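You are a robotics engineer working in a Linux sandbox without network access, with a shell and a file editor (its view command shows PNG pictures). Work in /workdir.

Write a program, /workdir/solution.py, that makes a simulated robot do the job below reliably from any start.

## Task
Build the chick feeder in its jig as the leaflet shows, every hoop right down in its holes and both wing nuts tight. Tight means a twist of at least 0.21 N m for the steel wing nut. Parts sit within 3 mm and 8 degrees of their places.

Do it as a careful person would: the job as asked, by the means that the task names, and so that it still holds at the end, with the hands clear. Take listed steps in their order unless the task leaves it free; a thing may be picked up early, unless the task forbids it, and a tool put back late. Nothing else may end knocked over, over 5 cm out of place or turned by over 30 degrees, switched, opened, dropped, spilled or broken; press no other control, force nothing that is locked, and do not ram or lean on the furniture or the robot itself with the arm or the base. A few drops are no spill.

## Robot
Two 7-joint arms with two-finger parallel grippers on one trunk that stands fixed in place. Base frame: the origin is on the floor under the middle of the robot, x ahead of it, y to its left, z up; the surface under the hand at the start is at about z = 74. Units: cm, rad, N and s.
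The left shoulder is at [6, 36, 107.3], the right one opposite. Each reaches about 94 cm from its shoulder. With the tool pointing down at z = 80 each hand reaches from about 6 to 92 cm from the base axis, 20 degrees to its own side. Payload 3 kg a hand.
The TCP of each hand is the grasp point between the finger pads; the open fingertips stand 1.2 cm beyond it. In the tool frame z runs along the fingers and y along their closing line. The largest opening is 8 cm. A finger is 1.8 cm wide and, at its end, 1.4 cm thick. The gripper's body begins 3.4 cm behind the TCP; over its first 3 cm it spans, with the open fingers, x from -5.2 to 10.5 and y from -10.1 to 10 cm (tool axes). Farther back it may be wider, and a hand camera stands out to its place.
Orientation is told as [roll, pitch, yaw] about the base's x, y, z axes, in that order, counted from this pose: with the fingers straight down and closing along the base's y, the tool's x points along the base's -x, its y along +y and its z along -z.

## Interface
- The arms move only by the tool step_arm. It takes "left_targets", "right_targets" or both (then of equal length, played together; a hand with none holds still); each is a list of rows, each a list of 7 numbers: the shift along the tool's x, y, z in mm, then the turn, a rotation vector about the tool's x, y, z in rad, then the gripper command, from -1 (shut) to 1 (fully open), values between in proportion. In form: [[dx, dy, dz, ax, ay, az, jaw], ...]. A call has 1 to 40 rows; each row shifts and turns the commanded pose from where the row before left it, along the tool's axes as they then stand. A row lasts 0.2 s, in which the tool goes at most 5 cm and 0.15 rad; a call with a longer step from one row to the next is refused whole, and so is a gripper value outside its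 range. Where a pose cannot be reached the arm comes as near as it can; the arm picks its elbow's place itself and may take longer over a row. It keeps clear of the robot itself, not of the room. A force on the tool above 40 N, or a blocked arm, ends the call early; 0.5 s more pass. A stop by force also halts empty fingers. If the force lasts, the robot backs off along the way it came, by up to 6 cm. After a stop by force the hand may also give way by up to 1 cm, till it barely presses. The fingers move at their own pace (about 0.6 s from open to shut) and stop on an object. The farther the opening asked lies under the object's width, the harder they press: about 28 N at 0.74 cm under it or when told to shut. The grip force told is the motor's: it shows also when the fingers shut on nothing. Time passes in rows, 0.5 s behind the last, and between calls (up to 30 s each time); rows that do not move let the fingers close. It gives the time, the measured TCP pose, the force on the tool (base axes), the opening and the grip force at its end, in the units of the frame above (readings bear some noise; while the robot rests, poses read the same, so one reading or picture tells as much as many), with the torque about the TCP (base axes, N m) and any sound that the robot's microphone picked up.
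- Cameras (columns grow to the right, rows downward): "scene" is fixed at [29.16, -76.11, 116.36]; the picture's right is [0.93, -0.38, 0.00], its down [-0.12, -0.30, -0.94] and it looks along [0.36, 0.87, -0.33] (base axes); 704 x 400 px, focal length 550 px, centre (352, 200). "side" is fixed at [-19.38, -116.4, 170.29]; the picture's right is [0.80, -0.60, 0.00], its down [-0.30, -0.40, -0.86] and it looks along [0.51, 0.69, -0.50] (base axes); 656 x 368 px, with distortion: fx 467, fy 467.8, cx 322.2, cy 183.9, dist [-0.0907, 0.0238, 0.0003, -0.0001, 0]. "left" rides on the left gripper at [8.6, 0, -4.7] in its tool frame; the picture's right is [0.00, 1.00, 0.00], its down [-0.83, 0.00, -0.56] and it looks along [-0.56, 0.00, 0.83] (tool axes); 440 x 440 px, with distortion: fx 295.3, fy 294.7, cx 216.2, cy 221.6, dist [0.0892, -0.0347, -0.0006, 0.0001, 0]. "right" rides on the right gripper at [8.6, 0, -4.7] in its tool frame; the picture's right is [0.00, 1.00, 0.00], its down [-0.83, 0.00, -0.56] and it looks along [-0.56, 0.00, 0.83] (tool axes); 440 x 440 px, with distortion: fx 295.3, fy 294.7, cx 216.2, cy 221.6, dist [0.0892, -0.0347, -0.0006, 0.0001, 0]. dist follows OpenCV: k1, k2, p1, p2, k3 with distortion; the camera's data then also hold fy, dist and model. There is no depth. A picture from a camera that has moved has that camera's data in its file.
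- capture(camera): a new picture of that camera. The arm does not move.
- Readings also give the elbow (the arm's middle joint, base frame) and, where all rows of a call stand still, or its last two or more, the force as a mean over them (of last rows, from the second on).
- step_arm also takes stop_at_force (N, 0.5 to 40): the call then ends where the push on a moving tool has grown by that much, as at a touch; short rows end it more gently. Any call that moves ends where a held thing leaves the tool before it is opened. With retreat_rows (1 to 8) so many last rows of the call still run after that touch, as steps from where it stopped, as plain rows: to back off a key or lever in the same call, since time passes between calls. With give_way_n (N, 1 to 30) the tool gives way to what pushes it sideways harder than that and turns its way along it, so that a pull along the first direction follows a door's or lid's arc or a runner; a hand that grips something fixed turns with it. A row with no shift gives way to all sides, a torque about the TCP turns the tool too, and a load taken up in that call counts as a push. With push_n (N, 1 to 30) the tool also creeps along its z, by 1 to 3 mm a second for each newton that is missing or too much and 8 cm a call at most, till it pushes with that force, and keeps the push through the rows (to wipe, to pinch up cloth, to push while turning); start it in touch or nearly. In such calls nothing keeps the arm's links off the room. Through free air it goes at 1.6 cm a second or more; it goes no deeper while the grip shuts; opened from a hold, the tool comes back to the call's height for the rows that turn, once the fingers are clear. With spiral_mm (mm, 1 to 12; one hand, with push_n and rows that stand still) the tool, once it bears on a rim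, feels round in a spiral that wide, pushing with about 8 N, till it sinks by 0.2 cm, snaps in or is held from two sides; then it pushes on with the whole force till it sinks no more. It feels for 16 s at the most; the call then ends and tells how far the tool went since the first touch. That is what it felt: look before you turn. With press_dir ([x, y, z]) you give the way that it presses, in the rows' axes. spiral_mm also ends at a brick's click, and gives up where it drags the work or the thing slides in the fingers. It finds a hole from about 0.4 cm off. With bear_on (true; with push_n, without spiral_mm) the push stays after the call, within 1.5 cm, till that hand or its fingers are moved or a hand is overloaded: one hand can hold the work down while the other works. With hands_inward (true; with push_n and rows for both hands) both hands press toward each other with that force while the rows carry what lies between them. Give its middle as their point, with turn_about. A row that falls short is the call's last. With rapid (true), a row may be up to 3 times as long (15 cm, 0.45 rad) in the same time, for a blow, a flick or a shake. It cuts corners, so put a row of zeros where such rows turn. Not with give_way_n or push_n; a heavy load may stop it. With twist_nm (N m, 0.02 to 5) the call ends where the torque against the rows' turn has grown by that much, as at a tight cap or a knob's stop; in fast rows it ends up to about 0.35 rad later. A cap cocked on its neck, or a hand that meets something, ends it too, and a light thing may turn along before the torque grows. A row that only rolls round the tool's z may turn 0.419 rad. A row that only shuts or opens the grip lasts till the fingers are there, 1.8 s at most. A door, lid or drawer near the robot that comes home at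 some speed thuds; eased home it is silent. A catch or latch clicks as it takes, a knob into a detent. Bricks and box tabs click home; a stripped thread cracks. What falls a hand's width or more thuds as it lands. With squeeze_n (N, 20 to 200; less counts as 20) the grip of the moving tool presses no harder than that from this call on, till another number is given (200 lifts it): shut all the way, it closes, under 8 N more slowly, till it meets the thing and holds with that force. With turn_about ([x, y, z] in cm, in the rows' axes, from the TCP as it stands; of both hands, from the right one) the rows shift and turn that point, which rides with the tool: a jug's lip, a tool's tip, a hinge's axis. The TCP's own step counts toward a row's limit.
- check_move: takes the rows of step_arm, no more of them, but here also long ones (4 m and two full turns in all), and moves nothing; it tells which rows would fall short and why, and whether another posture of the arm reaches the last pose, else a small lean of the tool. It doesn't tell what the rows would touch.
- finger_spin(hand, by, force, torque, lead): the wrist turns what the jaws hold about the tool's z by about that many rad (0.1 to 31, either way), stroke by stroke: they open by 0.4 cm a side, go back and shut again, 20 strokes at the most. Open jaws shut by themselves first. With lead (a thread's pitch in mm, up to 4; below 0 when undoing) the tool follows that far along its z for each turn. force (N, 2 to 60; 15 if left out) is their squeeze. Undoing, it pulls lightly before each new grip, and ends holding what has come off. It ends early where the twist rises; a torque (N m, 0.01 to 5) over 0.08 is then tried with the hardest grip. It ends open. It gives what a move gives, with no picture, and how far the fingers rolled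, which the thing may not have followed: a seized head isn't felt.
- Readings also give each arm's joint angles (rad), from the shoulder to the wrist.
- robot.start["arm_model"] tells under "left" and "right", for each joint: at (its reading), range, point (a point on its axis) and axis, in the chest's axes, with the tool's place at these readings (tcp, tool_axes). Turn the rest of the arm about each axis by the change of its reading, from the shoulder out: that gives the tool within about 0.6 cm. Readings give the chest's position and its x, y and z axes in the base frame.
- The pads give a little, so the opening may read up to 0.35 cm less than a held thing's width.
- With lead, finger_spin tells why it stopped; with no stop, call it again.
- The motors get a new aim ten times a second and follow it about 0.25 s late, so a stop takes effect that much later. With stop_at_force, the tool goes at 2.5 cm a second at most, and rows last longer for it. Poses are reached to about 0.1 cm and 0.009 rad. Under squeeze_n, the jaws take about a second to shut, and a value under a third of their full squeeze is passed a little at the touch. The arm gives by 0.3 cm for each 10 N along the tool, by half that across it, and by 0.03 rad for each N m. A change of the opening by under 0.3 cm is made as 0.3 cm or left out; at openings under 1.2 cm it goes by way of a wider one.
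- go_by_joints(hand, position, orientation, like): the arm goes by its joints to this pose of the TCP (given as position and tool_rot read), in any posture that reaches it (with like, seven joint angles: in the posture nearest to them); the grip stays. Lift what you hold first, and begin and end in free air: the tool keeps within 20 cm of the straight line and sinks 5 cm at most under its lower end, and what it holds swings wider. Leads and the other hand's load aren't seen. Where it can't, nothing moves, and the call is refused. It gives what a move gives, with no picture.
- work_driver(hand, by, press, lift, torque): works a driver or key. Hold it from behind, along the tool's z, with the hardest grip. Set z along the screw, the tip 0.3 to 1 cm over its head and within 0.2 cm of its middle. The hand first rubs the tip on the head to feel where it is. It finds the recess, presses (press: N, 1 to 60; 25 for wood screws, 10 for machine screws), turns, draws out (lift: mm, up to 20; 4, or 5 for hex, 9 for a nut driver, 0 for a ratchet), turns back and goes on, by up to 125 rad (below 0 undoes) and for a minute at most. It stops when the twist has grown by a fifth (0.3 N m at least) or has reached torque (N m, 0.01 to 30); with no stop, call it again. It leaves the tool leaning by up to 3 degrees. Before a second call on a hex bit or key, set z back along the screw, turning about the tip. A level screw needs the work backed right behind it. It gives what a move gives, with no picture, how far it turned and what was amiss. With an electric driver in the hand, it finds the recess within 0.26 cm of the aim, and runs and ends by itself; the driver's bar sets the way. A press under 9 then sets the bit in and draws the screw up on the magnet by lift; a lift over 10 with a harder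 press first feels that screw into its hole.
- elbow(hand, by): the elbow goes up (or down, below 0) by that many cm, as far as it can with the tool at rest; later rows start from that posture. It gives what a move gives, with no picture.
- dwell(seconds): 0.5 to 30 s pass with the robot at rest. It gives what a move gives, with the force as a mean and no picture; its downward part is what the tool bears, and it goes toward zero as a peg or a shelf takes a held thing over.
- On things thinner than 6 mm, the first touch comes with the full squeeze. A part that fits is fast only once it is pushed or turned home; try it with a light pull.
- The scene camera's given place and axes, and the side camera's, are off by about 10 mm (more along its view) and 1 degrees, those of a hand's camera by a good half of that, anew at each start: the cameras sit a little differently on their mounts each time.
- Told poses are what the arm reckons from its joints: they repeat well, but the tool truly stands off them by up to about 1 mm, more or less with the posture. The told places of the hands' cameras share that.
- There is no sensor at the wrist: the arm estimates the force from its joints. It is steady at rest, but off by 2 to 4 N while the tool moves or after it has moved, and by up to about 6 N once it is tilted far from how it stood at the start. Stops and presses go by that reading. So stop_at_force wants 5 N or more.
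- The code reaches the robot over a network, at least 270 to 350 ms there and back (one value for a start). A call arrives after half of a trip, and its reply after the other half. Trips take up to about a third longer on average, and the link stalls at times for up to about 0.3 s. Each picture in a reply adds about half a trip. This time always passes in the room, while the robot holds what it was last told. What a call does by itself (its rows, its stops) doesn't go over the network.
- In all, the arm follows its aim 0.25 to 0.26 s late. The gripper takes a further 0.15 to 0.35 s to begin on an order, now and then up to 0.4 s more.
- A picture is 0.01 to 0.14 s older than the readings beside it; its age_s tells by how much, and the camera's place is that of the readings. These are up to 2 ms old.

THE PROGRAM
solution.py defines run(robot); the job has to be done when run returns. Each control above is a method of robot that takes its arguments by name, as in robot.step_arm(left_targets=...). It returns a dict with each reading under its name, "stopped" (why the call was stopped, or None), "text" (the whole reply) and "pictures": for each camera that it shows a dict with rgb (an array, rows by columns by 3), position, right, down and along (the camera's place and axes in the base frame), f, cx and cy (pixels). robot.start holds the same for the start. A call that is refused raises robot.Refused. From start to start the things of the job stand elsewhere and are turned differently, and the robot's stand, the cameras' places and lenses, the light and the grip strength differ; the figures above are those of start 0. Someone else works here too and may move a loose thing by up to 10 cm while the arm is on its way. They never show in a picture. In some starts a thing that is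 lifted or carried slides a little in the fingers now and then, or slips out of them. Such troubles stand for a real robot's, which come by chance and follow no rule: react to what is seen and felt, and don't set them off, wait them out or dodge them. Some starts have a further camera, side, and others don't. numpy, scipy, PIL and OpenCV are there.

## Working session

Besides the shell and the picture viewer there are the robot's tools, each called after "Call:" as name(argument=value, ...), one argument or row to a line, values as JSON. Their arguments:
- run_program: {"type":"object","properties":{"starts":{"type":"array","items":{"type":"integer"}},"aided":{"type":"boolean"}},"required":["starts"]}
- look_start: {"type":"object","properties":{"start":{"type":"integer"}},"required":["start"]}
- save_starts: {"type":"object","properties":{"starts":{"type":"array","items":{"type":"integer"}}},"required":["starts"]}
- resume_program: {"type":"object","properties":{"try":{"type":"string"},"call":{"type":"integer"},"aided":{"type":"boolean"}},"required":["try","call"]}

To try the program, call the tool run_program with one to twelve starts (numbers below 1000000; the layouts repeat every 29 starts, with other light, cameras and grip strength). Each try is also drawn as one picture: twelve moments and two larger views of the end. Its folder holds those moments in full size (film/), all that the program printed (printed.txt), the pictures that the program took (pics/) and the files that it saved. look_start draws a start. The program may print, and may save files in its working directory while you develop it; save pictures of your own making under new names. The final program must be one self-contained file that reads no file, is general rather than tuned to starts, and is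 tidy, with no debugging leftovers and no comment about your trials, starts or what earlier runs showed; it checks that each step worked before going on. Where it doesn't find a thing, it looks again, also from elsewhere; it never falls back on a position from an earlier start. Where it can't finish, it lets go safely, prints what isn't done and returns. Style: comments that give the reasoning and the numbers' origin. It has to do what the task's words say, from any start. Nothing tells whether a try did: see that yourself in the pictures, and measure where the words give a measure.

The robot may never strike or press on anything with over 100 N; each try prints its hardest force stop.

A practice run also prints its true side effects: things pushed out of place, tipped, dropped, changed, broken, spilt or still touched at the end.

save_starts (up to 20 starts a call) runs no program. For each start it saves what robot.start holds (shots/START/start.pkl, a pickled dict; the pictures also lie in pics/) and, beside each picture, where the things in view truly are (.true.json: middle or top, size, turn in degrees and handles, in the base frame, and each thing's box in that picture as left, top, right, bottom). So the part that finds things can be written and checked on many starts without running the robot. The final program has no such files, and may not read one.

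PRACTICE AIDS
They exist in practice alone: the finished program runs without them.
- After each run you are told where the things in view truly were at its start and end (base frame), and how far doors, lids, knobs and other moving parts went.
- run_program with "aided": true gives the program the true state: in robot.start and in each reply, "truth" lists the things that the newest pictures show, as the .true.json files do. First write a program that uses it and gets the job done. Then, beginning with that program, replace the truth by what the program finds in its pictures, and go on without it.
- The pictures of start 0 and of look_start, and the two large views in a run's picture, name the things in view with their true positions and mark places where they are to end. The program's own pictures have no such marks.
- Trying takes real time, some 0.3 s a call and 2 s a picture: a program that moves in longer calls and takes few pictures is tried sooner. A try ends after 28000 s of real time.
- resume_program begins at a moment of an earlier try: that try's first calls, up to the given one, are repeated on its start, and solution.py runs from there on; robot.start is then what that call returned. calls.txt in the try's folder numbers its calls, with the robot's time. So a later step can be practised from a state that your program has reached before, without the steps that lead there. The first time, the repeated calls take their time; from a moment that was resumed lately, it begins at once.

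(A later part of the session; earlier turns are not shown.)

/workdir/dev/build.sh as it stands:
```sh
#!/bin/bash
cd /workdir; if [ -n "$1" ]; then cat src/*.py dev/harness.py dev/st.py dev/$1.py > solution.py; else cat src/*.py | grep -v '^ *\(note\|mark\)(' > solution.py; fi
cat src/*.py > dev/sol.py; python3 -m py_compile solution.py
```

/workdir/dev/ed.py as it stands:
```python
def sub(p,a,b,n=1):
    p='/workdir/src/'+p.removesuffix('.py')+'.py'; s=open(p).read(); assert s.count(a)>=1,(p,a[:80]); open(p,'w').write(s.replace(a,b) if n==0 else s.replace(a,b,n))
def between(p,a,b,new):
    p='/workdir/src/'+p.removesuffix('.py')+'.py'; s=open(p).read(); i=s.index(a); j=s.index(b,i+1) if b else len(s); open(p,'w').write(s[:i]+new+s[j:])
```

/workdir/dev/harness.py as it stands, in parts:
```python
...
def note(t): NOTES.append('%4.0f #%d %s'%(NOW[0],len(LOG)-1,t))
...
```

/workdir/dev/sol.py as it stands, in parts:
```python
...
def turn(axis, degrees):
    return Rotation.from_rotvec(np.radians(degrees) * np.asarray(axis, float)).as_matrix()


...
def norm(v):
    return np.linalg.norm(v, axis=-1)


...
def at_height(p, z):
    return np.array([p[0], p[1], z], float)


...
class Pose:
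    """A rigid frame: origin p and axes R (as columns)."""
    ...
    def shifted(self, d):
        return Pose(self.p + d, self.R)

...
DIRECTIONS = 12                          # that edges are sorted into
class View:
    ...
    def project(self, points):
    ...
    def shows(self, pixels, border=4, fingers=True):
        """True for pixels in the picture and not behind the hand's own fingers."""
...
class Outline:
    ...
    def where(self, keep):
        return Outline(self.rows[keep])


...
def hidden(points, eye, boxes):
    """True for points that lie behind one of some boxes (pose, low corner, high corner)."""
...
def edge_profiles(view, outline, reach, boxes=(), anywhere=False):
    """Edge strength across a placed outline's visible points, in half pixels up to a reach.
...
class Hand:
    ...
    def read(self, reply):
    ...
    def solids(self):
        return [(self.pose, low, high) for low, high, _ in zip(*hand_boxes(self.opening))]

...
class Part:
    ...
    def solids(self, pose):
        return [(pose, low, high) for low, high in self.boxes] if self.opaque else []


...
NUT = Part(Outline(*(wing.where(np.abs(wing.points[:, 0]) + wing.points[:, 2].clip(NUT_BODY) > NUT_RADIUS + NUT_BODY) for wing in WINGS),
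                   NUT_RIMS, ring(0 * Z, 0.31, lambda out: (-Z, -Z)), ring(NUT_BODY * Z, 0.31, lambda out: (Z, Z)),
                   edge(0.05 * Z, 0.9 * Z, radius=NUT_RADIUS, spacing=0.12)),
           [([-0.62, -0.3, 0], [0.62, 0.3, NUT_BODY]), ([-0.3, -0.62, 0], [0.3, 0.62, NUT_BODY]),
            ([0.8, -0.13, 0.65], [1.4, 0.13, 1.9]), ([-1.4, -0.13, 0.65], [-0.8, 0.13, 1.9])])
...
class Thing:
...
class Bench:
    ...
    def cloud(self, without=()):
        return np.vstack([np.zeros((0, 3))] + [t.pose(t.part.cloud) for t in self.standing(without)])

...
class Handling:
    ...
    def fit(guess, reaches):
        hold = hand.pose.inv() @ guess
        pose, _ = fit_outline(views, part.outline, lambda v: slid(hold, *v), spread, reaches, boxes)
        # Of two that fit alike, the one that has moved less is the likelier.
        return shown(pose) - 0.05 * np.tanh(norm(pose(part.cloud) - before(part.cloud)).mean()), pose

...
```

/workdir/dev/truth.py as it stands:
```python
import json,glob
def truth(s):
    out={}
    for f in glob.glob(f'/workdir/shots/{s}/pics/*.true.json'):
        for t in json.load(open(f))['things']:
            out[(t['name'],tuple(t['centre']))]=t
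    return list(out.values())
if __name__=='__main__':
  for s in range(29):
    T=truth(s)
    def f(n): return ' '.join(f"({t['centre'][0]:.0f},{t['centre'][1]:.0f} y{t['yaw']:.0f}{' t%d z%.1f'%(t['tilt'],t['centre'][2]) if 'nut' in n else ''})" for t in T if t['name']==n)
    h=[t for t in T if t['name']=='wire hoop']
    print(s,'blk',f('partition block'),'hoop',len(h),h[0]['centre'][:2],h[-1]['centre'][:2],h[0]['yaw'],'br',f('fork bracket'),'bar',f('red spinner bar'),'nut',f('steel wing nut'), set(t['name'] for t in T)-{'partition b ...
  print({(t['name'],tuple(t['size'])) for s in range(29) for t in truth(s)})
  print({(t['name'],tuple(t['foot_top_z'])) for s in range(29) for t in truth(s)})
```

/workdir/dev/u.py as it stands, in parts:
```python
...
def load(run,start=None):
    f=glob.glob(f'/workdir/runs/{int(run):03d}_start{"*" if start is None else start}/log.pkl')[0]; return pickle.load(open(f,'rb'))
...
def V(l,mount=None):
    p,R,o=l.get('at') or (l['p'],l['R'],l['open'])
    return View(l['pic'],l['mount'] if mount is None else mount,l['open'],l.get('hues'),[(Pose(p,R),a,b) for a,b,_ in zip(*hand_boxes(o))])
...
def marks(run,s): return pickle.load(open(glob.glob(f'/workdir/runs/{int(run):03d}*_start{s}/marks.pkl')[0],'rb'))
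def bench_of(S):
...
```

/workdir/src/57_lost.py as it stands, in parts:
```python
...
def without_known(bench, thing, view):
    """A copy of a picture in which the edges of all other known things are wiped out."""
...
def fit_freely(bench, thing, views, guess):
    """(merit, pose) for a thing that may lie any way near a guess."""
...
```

View /workdir/dev/a.png

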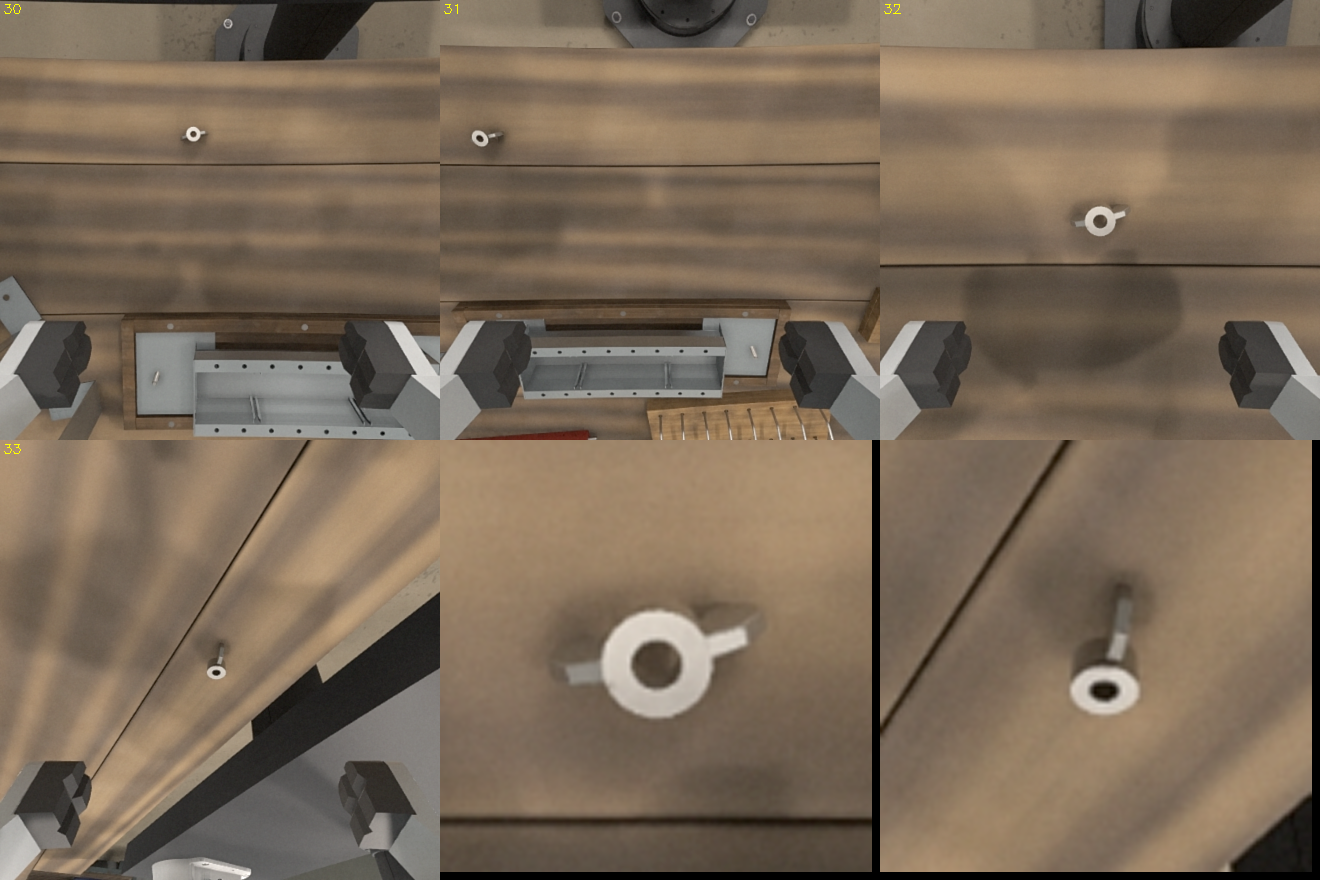

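```bash
cd /workdir/dev; grep -h "MISHAP\|study\|  left\|  right" ../runs/038_start138/notes.txt | cut -c1-120 | head -14; grep -h "MISHAP\|study\|  left\|  right" ../runs/031_start123/notes.txt | cut -c1-120 | sed -n '/slipped/,$p' | head -8; cat ../src/25_edges.py | sed -n 1,200p; grep -n "def edge_nearness" -B2 -A16 ../src/20_view.py; grep -n "def sample" -A8 ../src/20_view.py;  grep -n "def material" -A16 ../src/20_view.py
```

```text
  96 #26 study [0.5, 0.49, 0.97, 0.94, 0.95, 0.95, 0.96, 0.9, 0.9, 0.86]
  96 #26   right [ 68.2 -22.6  74.7] [0.01 1.   0.  ]
 146 #31 study [0.52, 0.54, 1.06, 1.04, 0.68, 0.76, 1.07, 1.05, 0.84, 0.83]
 146 #31   right [40.4 -7.2 74.6] [-0.37  0.93  0.  ]
 187 #36 study [0.97, 0.95, 0.38, 0.41, 0.43, 0.41, 0.4, 0.41, 0.47, 0.38]
 187 #36   right [ 39.9 -13.1  74.9] [0. 0. 1.]
 196 #38 study [0.55, 0.51, 1.02, 1.0, 1.0, 0.85, 0.99, 0.99, 0.73, 0.72]
 196 #38   right [ 75.1 -27.3  74.7] [-0.02  1.    0.  ]
 220 #41 MISHAP the nut slipped out of the jaws
 234 #45 study [0.51, 0.49, 0.89, 0.83, 0.87, 0.69, 0.83, 0.8, 1.11, 1.1]
 234 #45   right [ 78.7 -25.1  74.6] [ 0.    0.89 -0.45]
 267 #48 MISHAP the nut slipped out of the jaws
 174 #34 MISHAP the nut slipped out of the jaws [40.211 -6.075 77.285]
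 190 #40 study [0.51, 0.49, 1.01, 1.0, 0.79, 0.59, 1.02, 1.01, 0.67, 0.76]
 190 #40   right [38.2 -5.3 74.7] [-0.36  0.93  0.  ]
 235 #45 study [0.96, 0.77, 0.35, 0.43, 0.36, 0.41, 0.36, 0.38, 0.44, 0.4]
 235 #45   right [40.  -6.2 75. ] [0. 0. 1.]
 243 #47 study [0.61, 0.61, 1.07, 0.9, 1.05, 0.85, 0.94, 1.06, 0.71, 0.69]
 243 #47   right [ 71.1 -11.9  74.7] [0.01 1.   0.  ]
 289 #52 study [0.93, 0.79, 0.42, 0.33, 0.34, 0.39, 0.37, 0.4, 0.36, 0.35]

# ------------------------------------------------- fitting outlines to pictures

class Outline:
    """A part's edges as rows of: point, direction, the normals of the two faces that meet, radius.

    A radius marks the axis of a wire or pin, which shows as a pair of edges.
    """

    def __init__(self, *parts):
        self.rows = np.vstack([part.rows if isinstance(part, Outline) else part for part in parts])
        self.points, self.radius = self.rows[:, :3], self.rows[:, 12]

    def placed(self, pose):
        turned = (self.rows[:, :12].reshape(-1, 4, 3) @ pose.R.T).reshape(-1, 12)
        turned[:, :3] += pose.p
        return Outline(np.c_[turned, self.radius])

    def where(self, keep):
        return Outline(self.rows[keep])


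def edge(a, b, faces=((0, 0, 0), (0, 0, 0)), radius=0.0, spacing=0.25):
    a, b = np.array(a, float), np.array(b, float)
    n = max(1, int(round(norm(b - a) / spacing)))
    points = a + (b - a) * (np.arange(n)[:, None] + 0.5) / n
    return Outline(np.c_[points, np.tile(np.r_[(b - a) / norm(b - a), faces[0], faces[1], radius], (n, 1))])


def prism(corners, through, spacing=0.25, ribs=True):
    """The outline of a flat polygon drawn out along a vector."""
    corners, through = np.array(corners, float), np.array(through, float)
    ahead, cap = np.roll(corners, -1, axis=0), through / norm(through)
    sides = np.cross(ahead - corners, cap) * np.sign(np.cross(corners, ahead).sum(0) @ cap)
    sides /= norm(sides)[:, None]
    edges = []
    for i, (a, b) in enumerate(zip(corners, ahead)):
        edges += [edge(a, b, (sides[i], -cap), 0, spacing), edge(a + through, b + through, (sides[i], cap), 0, spacing)]
        if ribs:
            edges.append(edge(a, a + through, (sides[i - 1], sides[i]), 0, spacing))
    return Outline(*edges)


def cuboid(low, high, spacing=0.25):
    (x0, y0, z0), (x1, y1, z1) = low, high
    return prism([[x0, y0, z0], [x1, y0, z0], [x1, y1, z0], [x0, y1, z0]], (z1 - z0) * Z, spacing)


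def hidden(points, eye, boxes):
    """True for points that lie behind one of some boxes (pose, low corner, high corner)."""
    covered = np.zeros(len(points), bool)
    for pose, low, high in boxes:
        start, end = pose.inv()(eye), pose.inv()(points)
        way = np.where(np.abs(end - start) < 1e-9, 1e-9, end - start)
        t0, t1 = (np.add(low, 0.02) - start) / way, (np.subtract(high, 0.02) - start) / way
        enter, leave = np.minimum(t0, t1).max(1), np.maximum(t0, t1).min(1)
        covered |= (enter < leave) & (enter < 1 - 0.05 / norm(way)) & (enter > 0)
    return covered


def edge_profiles(view, outline, reach, boxes=(), anywhere=False):
    """Edge strength across a placed outline's visible points, in half pixels up to a reach.

    Returns the points' indices, their pixels, the normals there, the offsets and the strengths.
    """
    points, along, to_eye = outline.points, outline.rows[:, 3:6], view.cam.p - outline.points
    facing = np.maximum((outline.rows[:, 6:9] * to_eye).sum(1), (outline.rows[:, 9:12] * to_eye).sum(1))
    pixels = view.project(points)
    tangent = view.project(points + 0.02 * along) - pixels
    scale = view.K[0, 0] / np.maximum(-to_eye @ view.cam.R[:, 2], 1)
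    # An edge that runs toward the camera is only a spot in the picture.
    good = (facing >= 0) & (norm(tangent) > 0.004 * scale) & view.shows(pixels, fingers=not anywhere)
    surface = points + to_eye * (outline.radius / norm(to_eye))[:, None] * 1.5
    good[good] = ~hidden(surface[good], view.cam.p, [] if anywhere else [*boxes, *view.hands])
    index = np.flatnonzero(good)
    offsets = np.arange(-2 * reach, 2 * reach + 1) / 2
    if not len(index):
        return index, pixels[index], pixels[index], offsets, np.zeros((0, len(offsets)))
    pixels, tangent = pixels[index], tangent[index] / norm(tangent[index])[:, None]
    normal = tangent[:, ::-1] * [1, -1]
    across = np.cross(along[index], to_eye[index])
    across *= (outline.radius[index] / norm(across))[:, None]
    width = np.abs(((view.project(points[index] + across) - pixels) * normal).sum(1))

    def strength(shift):
        uv = (pixels[:, None] + (offsets + shift[:, None])[..., None] * normal[:, None]).astype(np.float32)
        gx, gy = (cv2.remap(g, uv[..., 0], uv[..., 1], cv2.INTER_LINEAR) for g in view.gradients)
        return np.maximum(norm(gx * normal[:, None, :1] + gy * normal[:, None, 1:])
                          - 0.7 * norm(gx * tangent[:, None, :1] + gy * tangent[:, None, 1:]), 0)

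    strengths = np.sqrt(strength(-width) * strength(width)) if width.any() else strength(width)
    return index, pixels, normal, offsets, strengths


def match_edges(view, outline, reach, boxes=(), anywhere=False):
    """For a placed outline's points: indices, the nearest clear edge's pixel, normal, and weight."""
    index, pixels, normal, offsets, strengths = edge_profiles(view, outline, reach, boxes, anywhere)
    left, middle, right = strengths[:, :-2], strengths[:, 1:-1], strengths[:, 2:]
    # Saturated, so that a highlight does not outweigh the true edge beside it.
    merit = np.tanh(middle / 0.12) * np.exp(-(offsets[1:-1] / reach) ** 2) * ((middle >= left) & (middle > right))
    rows, best = np.arange(len(index)), merit.argmax(1)
    a, b, c = left[rows, best], middle[rows, best], right[rows, best]
    shift = offsets[1:-1][best] + 0.25 * (a - c) / np.minimum(a - 2 * b + c, -1e-9)
    weight = np.where((merit[rows, best] > 0) & (b > 0.015), np.tanh(b / 0.06), 0)
    return index, pixels + np.clip(shift, -reach, reach)[:, None] * normal, normal, weight


def support(views, outline, boxes=(), reach=1):
    """The share of a placed outline's visible points that lie within some pixels of an edge, and their number."""
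    hits = np.concatenate([np.tanh(edge_profiles(view, outline, reach, boxes)[4].max(1) / (0.04 + 0.02 * reach))
                           for view in views])
    return (float(hits.mean()) if len(hits) else 0.0), len(hits)


def fit_outline(views, outline, place, spread, reaches=(6, 4, 2, 2), boxes=lambda pose: ()):
    """Lays an outline on the pictures' edges.

    place(v) is the pose for the free values v, which start at zero; spread tells how
    far each may well be off.  Returns the pose and the support that it finds.
    """
    v = np.zeros(len(spread))
    for reach in reaches:
        pose = place(v)
        matches = [match_edges(view, outline.placed(pose), reach, boxes(pose)) for view in views]

        def errors(v):
            points = place(v)(outline.points)
            return np.concatenate([((view.project(points[index]) - pixels) * normal).sum(1) * np.sqrt(weight)
                                   for view, (index, pixels, normal, weight) in zip(views, matches)])

        for _ in range(4):
            error = errors(v)
            slopes = np.column_stack([(errors(v + 1e-3 * step) - error) / 1e-3 for step in np.diag(spread)])
            trust = 1 / (1 + (error / (0.25 * reach)) ** 2)
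            v = v - spread * np.linalg.solve((slopes.T * trust) @ slopes + np.eye(len(v)),
                                             (slopes.T * trust) @ error + v / spread)
    pose = place(v)
    return pose, support(views, outline.placed(pose), boxes(pose))[0]


def sliding(pose):
    """For fit_outline: a thing that stands on a level and may lie shifted and turned."""
    return lambda v: flat(pose.p + [v[0], v[1], 0], v[2]) @ Pose([0, 0, 0], pose.R)

36-
37-    @functools.cached_property
38:    def edge_nearness(self):
39-        """For each direction: how much nearer a pixel is to a clear edge that runs that way than those around it are."""
40-        (gx, gy), maps = self.gradients, []
41-        for x, y, _ in map(heading, np.arange(DIRECTIONS) * 180 / DIRECTIONS):
42-            strength = np.tanh(np.maximum(norm(gy * x - gx * y) - 1.5 * norm(gx * x + gy * y), 0) / 0.06).astype(np.float32)
43-            near = cv2.GaussianBlur(cv2.dilate(strength, np.ones((3, 3))), (0, 0), 1.0)
44-            maps.append(near - 0.7 * cv2.GaussianBlur(near, (0, 0), 7.0))
45-        return np.array(maps)
46-
47-    @functools.cached_property
48-    def hue(self):
49-        """Log red over blue and log red over green."""
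50-        logs = np.log(cv2.GaussianBlur(self.rgb.astype(np.float32), (0, 0), 0.8) + 12)
51-        return logs[..., :1] - logs[..., [2, 1]]
52-
53-    def material(self, name):
54-        """From -1 to 1: how much each pixel looks like a material.  Warmth is 0 for steel and 1 for the bench."""
91:    def sample(self, image, points):
92-        uv = self.project(points).astype(np.float32)
93-        return cv2.remap(image, uv[..., 0], uv[..., 1], cv2.INTER_LINEAR, borderMode=cv2.BORDER_REPLICATE)
94-
95-
96-def patch(pose, half_x, half_y, step):
97-    """A grid of points in a pose's xy plane, indexed [x, y]."""
98-    nx, ny = int(round(half_x / step)), int(round(half_y / step))
99-    x, y = np.meshgrid(np.arange(-nx, nx + 1) * step, np.arange(-ny, ny + 1) * step, indexing="ij")
53:    def material(self, name):
54-        """From -1 to 1: how much each pixel looks like a material.  Warmth is 0 for steel and 1 for the bench."""
55-        steel, bench = self.hues
56-        warmth = (self.hue[..., 0] - steel[0]) / (bench[0] - steel[0])
57-        red = (self.hue[..., 1] - bench[1] - 0.25) / 0.1
58-        likeness = {"steel": (0.55 - warmth) / 0.2, "paper": (0.65 - warmth) / 0.15, "red": red,
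59-                    "pine": np.minimum((warmth - 1.33) / 0.2, -red)}[name]
60-        return np.clip(likeness, -1, 1).astype(np.float32)
61-
62-    def project(self, points):
63-        q = (np.asarray(points, float) - self.cam.p) @ self.cam.R
64-        depth = np.maximum(q[..., 2], 1e-3)
65-        x, y = np.clip(q[..., 0] / depth, -1.3, 1.3), np.clip(q[..., 1] / depth, -1.3, 1.3)
66-        r2, (k1, k2, p1, p2, k3) = x * x + y * y, self.dist
67-        gain = 1 + r2 * (k1 + r2 * (k2 + r2 * k3))
68-        u = x * gain + 2 * p1 * x * y + p2 * (r2 + 2 * x * x)
69-        v = y * gain + p1 * (r2 + 2 * y * y) + 2 * p2 * x * y
```

```bash
cd /workdir/runs; for d in 02[0-9]_* 031_* 036_* 038_* 039_*; do [ -f $d/notes.txt ] || continue; n=$(grep -c "^ *[0-9]* #[0-9]* grip " $d/notes.txt); s=$(awk '/^ *[0-9]+ #[0-9]+ grip /{g++} /MISHAP.*slipped/{printf "%s@%d ", $5, g}' $d/notes.txt); [ -n "$s" ] && echo -n "$d($n): $s| "; done; echo; cat ../dev/e21.py
```

```text
021_start5(1): nut@1 | 022_start0(7): nut@3 | 022_start1(15): nut@15 | 023_start11(40): nut@4 nut@6 | 025_start0(11): nut@2 | 025_start7(9): partition@4 | 026_start0(10): nut@3 nut@4 | 026_start6(18): nut@2 | 031_start114(14): bracket@14 | 031_start116(21): nut@3 | 031_start122(21): nut@15 | 031_start123(18): nut@2 nut@18 | 036_start132(19): nut@3 | 036_start134(21): nut@1 | 038_start136(20): nut@2 bar@19 | 038_start138(4): nut@3 nut@4 | 038_start140(21): partition@5 | 038_start142(23): nut@17 nut@18 bar@22 | 038_start145(25): nut@18 | 039_start148(9): nut@2 nut@4 | 039_start156(1): nut@1 | 039_start158(6): nut@4 | 
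# drop partitions and brackets at random points of their carry
def main(robot):
    B=Bench(robot); prepare(B); mark(B,'ready')
    rng=np.random.default_rng(int(abs(B.left.pose.p[0]*1000+B.left.mount[0]*1e5)))
    for kind,seats in (('partition',PARTITION_SEATS[0]),('partition',PARTITION_SEATS[1]),('bracket',BRACKET_SEATS[0]),('bracket',BRACKET_SEATS[1])):
      try:
        hl=HANDLING[kind]; ch=plan_seating(B,loose(B,kind),seats)
        if not ch: continue
        h,t,hold,seat=ch
        pick(B,h,t,hold,hl)
        goal=h.trough @ seat.shifted((hl.entry + 0.4) * Z + seat.R @ hl.lead) @ h.hold.inv()
        B.make_way(h,goal); path=B.route(h,goal); path+=path[-1:]*3
        k=int(rng.integers(0,len(path)-3))
        if k>36: h.follow(path[:k-10]); path=path[k-10:]; k=10
        rows=h.rows(path[:k+4],h.aim)
        for r in rows[k:]: r[6]=-0.6
        h.read(robot.step_arm(**{h.side+'_targets':rows})); h.aim=h.pose; h.jaw=1.6; h.held=None
        at=path[min(k+2,len(path)-1)]@h.hold
        t.pose=h.pose@h.hold; t.holder=None; mark(B,'mishap:%d'%B.things.index(t))
        B.things.remove(t); x,y=t.pose.p[:2]; TAG[0]='drop'
        h2=B.left if y>0 else B.right
        overview(B,h2,[(min(x,78),y-7,26),(min(x,78),y+7,10)],34); 
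        T=[q for l in LOG[-2:] for q in l['truth'] if kind in q['name'] and 'block' not in q['name'] and all(norm(np.array(q['centre'])-u.middle)>3.3 for u in B.things if u.name in (kind,'lost '+kind))]
        if not T: print(kind,'lost'); continue
        q=T[0]; c=np.array(q['centre'])
        print(kind[:4],'%d/%d'%(k,len(path)),np.round(at.p-B.trough.pose.p),'->',np.round(c-[*B.trough.pose.p[:2],74],1),q['yaw'],q['tilt'])
        hh=max(c[2]-74,0.3)
        u=B.add('lost '+kind,BLOB if kind=='partition' else BLOB2,Pose(c)); TAG[0]='close'
        hand=max(B.hands, key=lambda hand: min(hand.slack(Pose(c + 8 * Z, down())), 8) - norm(hand.aim.p - c) / 8)
        close_looks(B,hand,u,c,3,19 if kind=='partition' else 24); TAG[0]=''
      except (Mishap,Trouble) as e: print(e); TAG[0]=''
    TAG[0]='survey2'
    for h in B.hands: overview(B,h,[(x,y*h.sign,p) for x,y,p in ((48, 8, 22), (48, 33, 22), (74, 30, 26), (74, 6, 28), (76, 4, 4))])
    mark(B,'end')
BLOB=solid(([-2,-2,-.1],[2,2,.1])); BLOB2=solid(([-3,-3,-2],[3,3,3]))
```

```bash
cd /workdir/runs; cat 035_*/printed.txt | grep "^part" | sed 's/  */ /g' | cut -c6-80 | paste - - ; cat 035_*/printed.txt | grep "^brac" | sed 's/  */ /g'| cut -c6-80 | paste - -; grep -h -A6 "MISHAP the partition slipped" 038_start140/notes.txt 025_start7/notes.txt | cut -c1-140; cat ../dev/t12.py
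```

```text
10/14 [-0. 6. 7.] -> [-0.4 5.6 6.3] -85.0 48	1/16 [-10. 18. 10.] -> [-11.8 21.9 3.2] -100.0 0
7/14 [-0. 6. 10.] -> [0.1 9. 1.8] -20.0 90	1/16 [-7. 20. 10.] -> [-9.9 19.7 1.1] 81.0 115
9/16 [ 0. 6. 10.] -> [-0. 8.1 1.8] 0.0 90	8/19 [ 1. 6. 10.] -> [ 1.4 14.2 2.8] -90.0 57
tion lost	2/14 [-9. 18. 10.] -> [-10.9 21.5 3.2] -111.0 0
tion lost	2/15 [-1. 24. 10.] -> [-0.9 32.5 4. ] -89.0 14
0/17 [-1. 28. 10.] -> [-0.3 24.2 1.2] 90.0 117	8/14 [-0. 6. 7.] -> [0. 1.7 1.8] -18.0 90
12/19 [ 0. -6. 10.] -> [ 0. -2.6 1.8] 90.0 90	13/17 [-0. 6. 7.] -> [0.4 5.6 6.2] -102.0 48
13/17 [ 0. -6. 7.] -> [ 0.2 -5.6 6.2] -90.0 45	12/17 [-0. 6. 7.] -> [0.1 5.6 4.1] -90.0 1
14/18 [ 0. -6. 7.] -> [-0.2 -5.4 6.2] -90.0 48	3/13 [-5. 9. 10.] -> [-9.1 12.2 3.4] -120.0 41
2/27 [-10. 17. 10.] -> [-10.8 18. 3.2] -128.0 2	1/16 [-2. 33. 10.] -> [-2. 33.2 3.2] -83.0 0
6/13 [ 0. -18. 6.] -> [ -1.6 -18.8 4.9] -93.0 90	3/21 [ 4. -24. 4.] -> [ 3.6 -28.7 6.2] 6.0 0
9/14 [ 0. -17. 1.] -> [ 0.3 -6.2 6.6] 90.0 109	6/20 [ 1. -5. 4.] -> [ -4.8 -27. 2. ] 60.0 90
1/17 [ 14. -25. 4.] -> [ 4.5 -26. 2. ] -111.0 90	9/15 [-0. 17. 1.] -> [-5.3 14.8 6.2] -169.0 67
9/15 [ -0. -17. 1.] -> [ 0. -15.4 7.7] -93.0 0	14/18 [ 0. 17. 1.] -> [ 0.1 15.4 7.7] 90.0 0
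4/25 [ 10. -17. 4.] -> [ -0.7 -23.3 2.9] -98.0 90	8/22 [-2. -3. 4.] -> [ -4.6 -26.8 2. ] 86.0 90
7/14 [ 0. -17. 4.] -> [-10.6 -11.7 4.1] 180.0 99	8/16 [-0. 17. 4.] -> [-2.9 11. 11.6] 99.0 0
2/23 [-20. -22. 4.] -> [-21. -23.2 6.2] 156.0 0	6/21 [-11. 8. 4.] -> [-8.7 2. 6. ] 168.0 55
0/13 [11. -3. 4.] -> [11. -2.1 6.2] -75.0 0	9/19 [ 2. 14. 8.] -> [10.3 -4.3 3.6] -159.0 90
16/22 [ -0. -17. 1.] -> [ -0.6 -23.1 4.6] -93.0 74	11/19 [ 0. 17. 4.] -> [-0. 7. 9.1] 90.0 57
14/23 [ -0. -18. 4.] -> [-13.1 -12. 3. ] -4.0 90	11/17 [ 0. 17. 1.] -> [-3. 22.7 4.5] 90.0 77
0/14 [-14. -11. 4.] -> [-18.7 -3.8 2. ] -138.0 90	9/23 [ 3. -1. 4.] -> [17.5 -9. 2. ] -77.0 90
1/16 [ -4. -31. 4.] -> [ -5.5 -32.8 6.2] -31.0 0	
 316 #55 MISHAP the partition slipped out of the jaws
 320 #57 plan partition ('left', np.float64(0.6), array([50.1, 24.8, 79.7]))
 324 #59 refit partition 0.42 79 moved [ 0.28 -0.09  0.01] 1.7
 324 #59 MISHAP the partition is not where it was
 329 #61 plan partition ('left', np.float64(0.6), array([49.5, 20.6, 79.7]))
 333 #63 refit partition 0.93 81 moved [ 0.09  0.08 -0.05] 0.6
 340 #64 refit partition 0.83 20 moved [ 0.01  0.   -0.01] 0.2
--
 274 #46 MISHAP the partition slipped out of the jaws
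 279 #48 plan partition left 0.6 [53.  21.9 79.8] pitch 0 yaw -1
 284 #50 refit partition 0.95 79 moved [-0.18 -0.03 -0.07] 0.5
 290 #51 refit partition 0.89 15 moved [ 0.09  0.01 -0.07] 0.5
 292 #51 grip 0.15
 300 #53 trough right [-0.1 -0.1  0. ] 0.07
 300 #53 trough left [-0.07 -0.02  0.  ] -0.09
from u import *
import time
sol.BLOB=solid(([-2,-2,-.1],[2,2,.1])); sol.BLOB2=solid(([-3,-3,-2],[3,3,3]))
def cases(kind):
    for s in starts(35):
        L=load(35,s); M=[m for m in marks(35,s) if m['label'].startswith('mishap')]
        for m in M:
            B=bench_of(m); t=B.things[int(m['label'][7:])]
            if t.name!=kind: continue
            nxt=min([x['t'] for x in M if x['t']>m['t']]+[1e9])
            ls=[l for l in L if m['t']<l['t']<nxt]
            drop=[l for l in ls if l['tag']=='drop']; close=[l for l in ls if l['tag']=='close']
            T=[q for l in drop for q in l['truth'] if kind in q['name'] and 'block' not in q['name'] and all(norm(np.array(q['centre'])-u.middle)>3.3 for u in B.things if u.name in (kind,'lost '+kind) and u is not t)]
            if not T: continue
            sv=[l for l in L if l['tag']=='survey2']
            for u in B.things:
                if u.name.startswith('lost'): u.part=solid(([-3,-3,-2],[3,3,5])) if 'brac' in u.name else solid(([-2,-2,-1],[2,2,1])); u.part.opaque=False
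            yield s,B,t,T[0],drop,close,sv
def centre(t,pose): return pose((t.part.cloud.min(0)+t.part.cloud.max(0))/2)
if __name__=='__main__':
    kind=sys.argv[1]; mode=sys.argv[2]; sol.note=lambda t:N.append(t); ims=[]
    part=int(sys.argv[3]) if len(sys.argv)>3 else None
    for k,(s,B,t,q,drop,close,sv) in enumerate(cases(kind)):
        if part is not None and k%2!=part: continue
        N=[]; t0=time.time(); near=np.array(q['centre'])+[4,-5,0]
        vs=[V(l) for l in (drop if mode!='close' else close)]
        if mode=='sv':
            more=sorted([V(l) for l in sv],key=lambda v:norm(v.project(near)-[220,170]))[:2]; vs+=more
        B.things=[u for u in B.things if not u.name.startswith('lost')]
        m,p=seek(B,t,vs,near,16)
        print(k,s,q['tilt'],'m %.2f'%m,'err %.1f'%norm(centre(t,p)-q['centre']) if p else None,'%.0fs'%(time.time()-t0),N[-1][:90],flush=True)
```

```bash
cd /workdir/dev; python3 - <<'E'
from ed import *
s=open('../src/57_lost.py').read()
s+='''

# Axes all round, a sixteenth of a turn apart, for a part that is the same after half a turn about its z.
TUMBLED = [turn(Z, yaw) @ turn(X, tilt) @ turn(Z, spin) for tilt in np.linspace(0, 180, 9) for spin in np.arange(0, 180, 22.5)
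           for yaw in np.linspace(0, 360, max(round(16 * np.sin(np.radians(tilt))), 1), endpoint=False)]


def comb(bench, thing, views, middle, reach, step=0.15):
    """The best (merit, pose) for a small thing that lies anyhow within a reach (x, y, z) of a place."""
    part, blockers, views = thing.part, bench.blockers([thing]), [without_known(bench, thing, view) for view in views]
    outline, centre = part.outline.where(np.flatnonzero(part.outline.radius == 0)[::2]), part.cloud.mean(0)
    cells, rim = np.ceil(np.divide(reach, step)).astype(int), int(norm(outline.points - centre).max() / step) + 1
    grid = middle + step * (np.moveaxis(np.indices(2 * (cells + rim) + 1), 0, -1) - cells - rim)
    # Each picture's edges are spread through space once; a pose's score is then a sum of shifted blocks.
    spaces = []
    for view in views:
        pixels = view.project(grid)
        shown = view.shows(pixels) & ~hidden(grid.reshape(-1, 3), view.cam.p, blockers).reshape(grid.shape[:3])
        u, v = np.moveaxis(np.round(pixels).astype(int) * shown[..., None], -1, 0)
        spaces.append(np.ascontiguousarray(np.int16(100 * view.edge_nearness)[:, v, u] * shown))
    found = []
    for axes in TUMBLED:
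        pose = Pose(middle - axes @ centre, axes)
        placed, total, count = outline.placed(pose), np.zeros(2 * cells + 1, np.int16), 20
        for view, space in zip(views, spaces):
            index, _, normal, _, _ = edge_profiles(view, placed, 1, part.solids(pose))
            directions = np.round(np.arctan2(normal[:, 0], -normal[:, 1]) / np.pi * DIRECTIONS).astype(int) % DIRECTIONS
            for direction, corner in zip(directions, np.round((placed.points[index] - middle) / step).astype(int) + rim):
                total += space[(direction, *map(slice, corner, corner + total.shape))]
            count += len(index)
        found.append((total.max() / count, pose.shifted(step * (np.unravel_index(total.argmax(), total.shape) - cells))))
    fits = [fit_freely(bench, thing, views, guess) for _, guess in sorted(found, key=lambda match: -match[0])[:12]]
    note(f"comb {max(f[0] for f in found):.0f} {[round(fit[0], 2) for fit in fits]}")
    return max(fits, key=lambda fit: fit[0])
'''
open('../src/57_lost.py','w').write(s)
E
cd ..; dev/build.sh e20; cd dev; cat > t14.py <<'E'
from u import *
import time
# comb() on ordinary nut studies and on the upside-down one
N=[]; sol.note=lambda t:N.append(t)
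for run,s in ((39,156),(39,148),(38,142),(39,150)):
    L=load(run,s); M=[m for m in marks(run,s) if m['things']]
    idx=[i for i in range(len(L)-1) if L[i]['tag']==L[i+1]['tag']=='close_looks' and L[i-1]['tag']!='close_looks']
    for i in idx[:4]:
        B=bench_of([m for m in M if m['t']<L[i]['t']][-1]); vs=[V(L[i]),V(L[i+1])]
        T=[q for q in L[i]['truth'] if 'nut' in q['name']]
        if not T: continue
        q=min(T,key=lambda q:norm(vs[0].project(np.array(q['centre']))-220)); c=np.array(q['centre'])
        B.things=[t for t in B.things if t.name not in('nut','blemish')]; t=Thing('nut',NUT,Pose(c))
        t0=time.time(); m,p=comb(B,t,vs,at_height(c+[.7,-.5,0],75.2),(3,3,.8))
        print(s,i,q['tilt'],'m %.2f'%m,p(Z)-c,'tilt %.0f'%np.degrees(np.arccos(p.R[2,2])),'low %.2f'%(p(NUT.outline.points)[:,2].min()-B.height),'%.1fs'%(time.time()-t0),N[-1][:80],flush=True)
E
python3 t14.py
```

```text
156 25 90 m 0.90 [ 0.019 -0.027 -0.042] tilt 91 low 0.00 4.1s comb 37 [0.89, 0.89, 0.86, 0.9, 0.83, 0.9, 0.9, 0.89, 0.68, 0.75, 0.68, 0.67]
156 32 180 m 0.81 [ 0.118 -0.209  0.021] tilt 166 low -0.16 4.3s comb 34 [0.78, 0.72, 0.64, 0.81, 0.76, 0.62, 0.67, 0.72, 0.66, 0.7, 0.62, 0.67]
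156 36 180 m 0.00 [-2.3   -3.5   -0.501] tilt 0 low -0.47 2.7s comb 0 [0.0, 0.0, 0.0, 0.0, 0.0, 0.0, 0.0, 0.0, 0.0, 0.0, 0.0, 0.0]
148 25 90 m 0.80 [-0.016  0.007  0.127] tilt 88 low 0.03 4.3s comb 29 [0.8, 0.79, 0.74, 0.63, 0.76, 0.79, 0.66, 0.7, 0.64, 0.67, 0.59, 0.77]
148 30 90 m 0.90 [0.019 0.047 0.001] tilt 91 low -0.15 4.2s comb 47 [0.9, 0.89, 0.9, 0.9, 0.89, 0.9, 0.65, 0.89, 0.81, 0.6, 0.7, 0.73]
148 37 90 m 0.87 [ 0.059 -0.02  -0.081] tilt 88 low -0.19 4.3s comb 44 [0.87, 0.87, 0.79, 0.61, 0.71, 0.87, 0.56, 0.56, 0.78, 0.54, 0.49, 0.55]
148 42 90 m 0.81 [-0.032 -0.032  0.038] tilt 90 low -0.04 4.4s comb 41 [0.81, 0.73, 0.73, 0.62, 0.65, 0.61, 0.63, 0.66, 0.6, 0.58, 0.63, 0.63]
142 25 90 m 0.92 [ 0.019 -0.054 -0.117] tilt 93 low -0.06 4.5s comb 44 [0.91, 0.92, 0.91, 0.9, 0.92, 0.71, 0.73, 0.85, 0.74, 0.91, 0.64, 0.68]
142 30 0 m 0.78 [-0.022  0.042 -0.224] tilt 5 low -0.23 4.7s comb 32 [0.68, 0.67, 0.72, 0.74, 0.68, 0.59, 0.58, 0.66, 0.78, 0.66, 0.66, 0.55]
142 37 0 m 0.75 [-0.103  0.001 -0.153] tilt 1 low -0.12 4.7s comb 32 [0.75, 0.67, 0.68, 0.69, 0.64, 0.7, 0.63, 0.62, 0.61, 0.63, 0.59, 0.68]
142 143 0 m 0.79 [-0.038  0.062 -0.227] tilt 3 low -0.21 4.8s comb 32 [0.75, 0.71, 0.69, 0.69, 0.79, 0.69, 0.79, 0.56, 0.6, 0.65, 0.63, 0.6]
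150 25 90 m 0.84 [-0.054 -0.012 -0.006] tilt 87 low -0.08 4.6s comb 46 [0.84, 0.8, 0.79, 0.79, 0.7, 0.68, 0.8, 0.81, 0.84, 0.68, 0.8, 0.84]
150 31 90 m 0.89 [-0.03  -0.052 -0.129] tilt 89 low -0.17 4.6s comb 49 [0.89, 0.88, 0.88, 0.88, 0.86, 0.88, 0.88, 0.83, 0.71, 0.78, 0.75, 0.73]
150 36 0 m 0.81 [-0.049 -0.047 -0.191] tilt 2 low -0.25 4.5s comb 37 [0.81, 0.79, 0.73, 0.78, 0.62, 0.79, 0.74, 0.59, 0.8, 0.69, 0.65, 0.69]
150 43 0 m 0.80 [ 0.016 -0.045 -0.217] tilt 5 low -0.31 4.5s comb 38 [0.8, 0.74, 0.73, 0.8, 0.62, 0.71, 0.64, 0.62, 0.73, 0.62, 0.8, 0.73]
```

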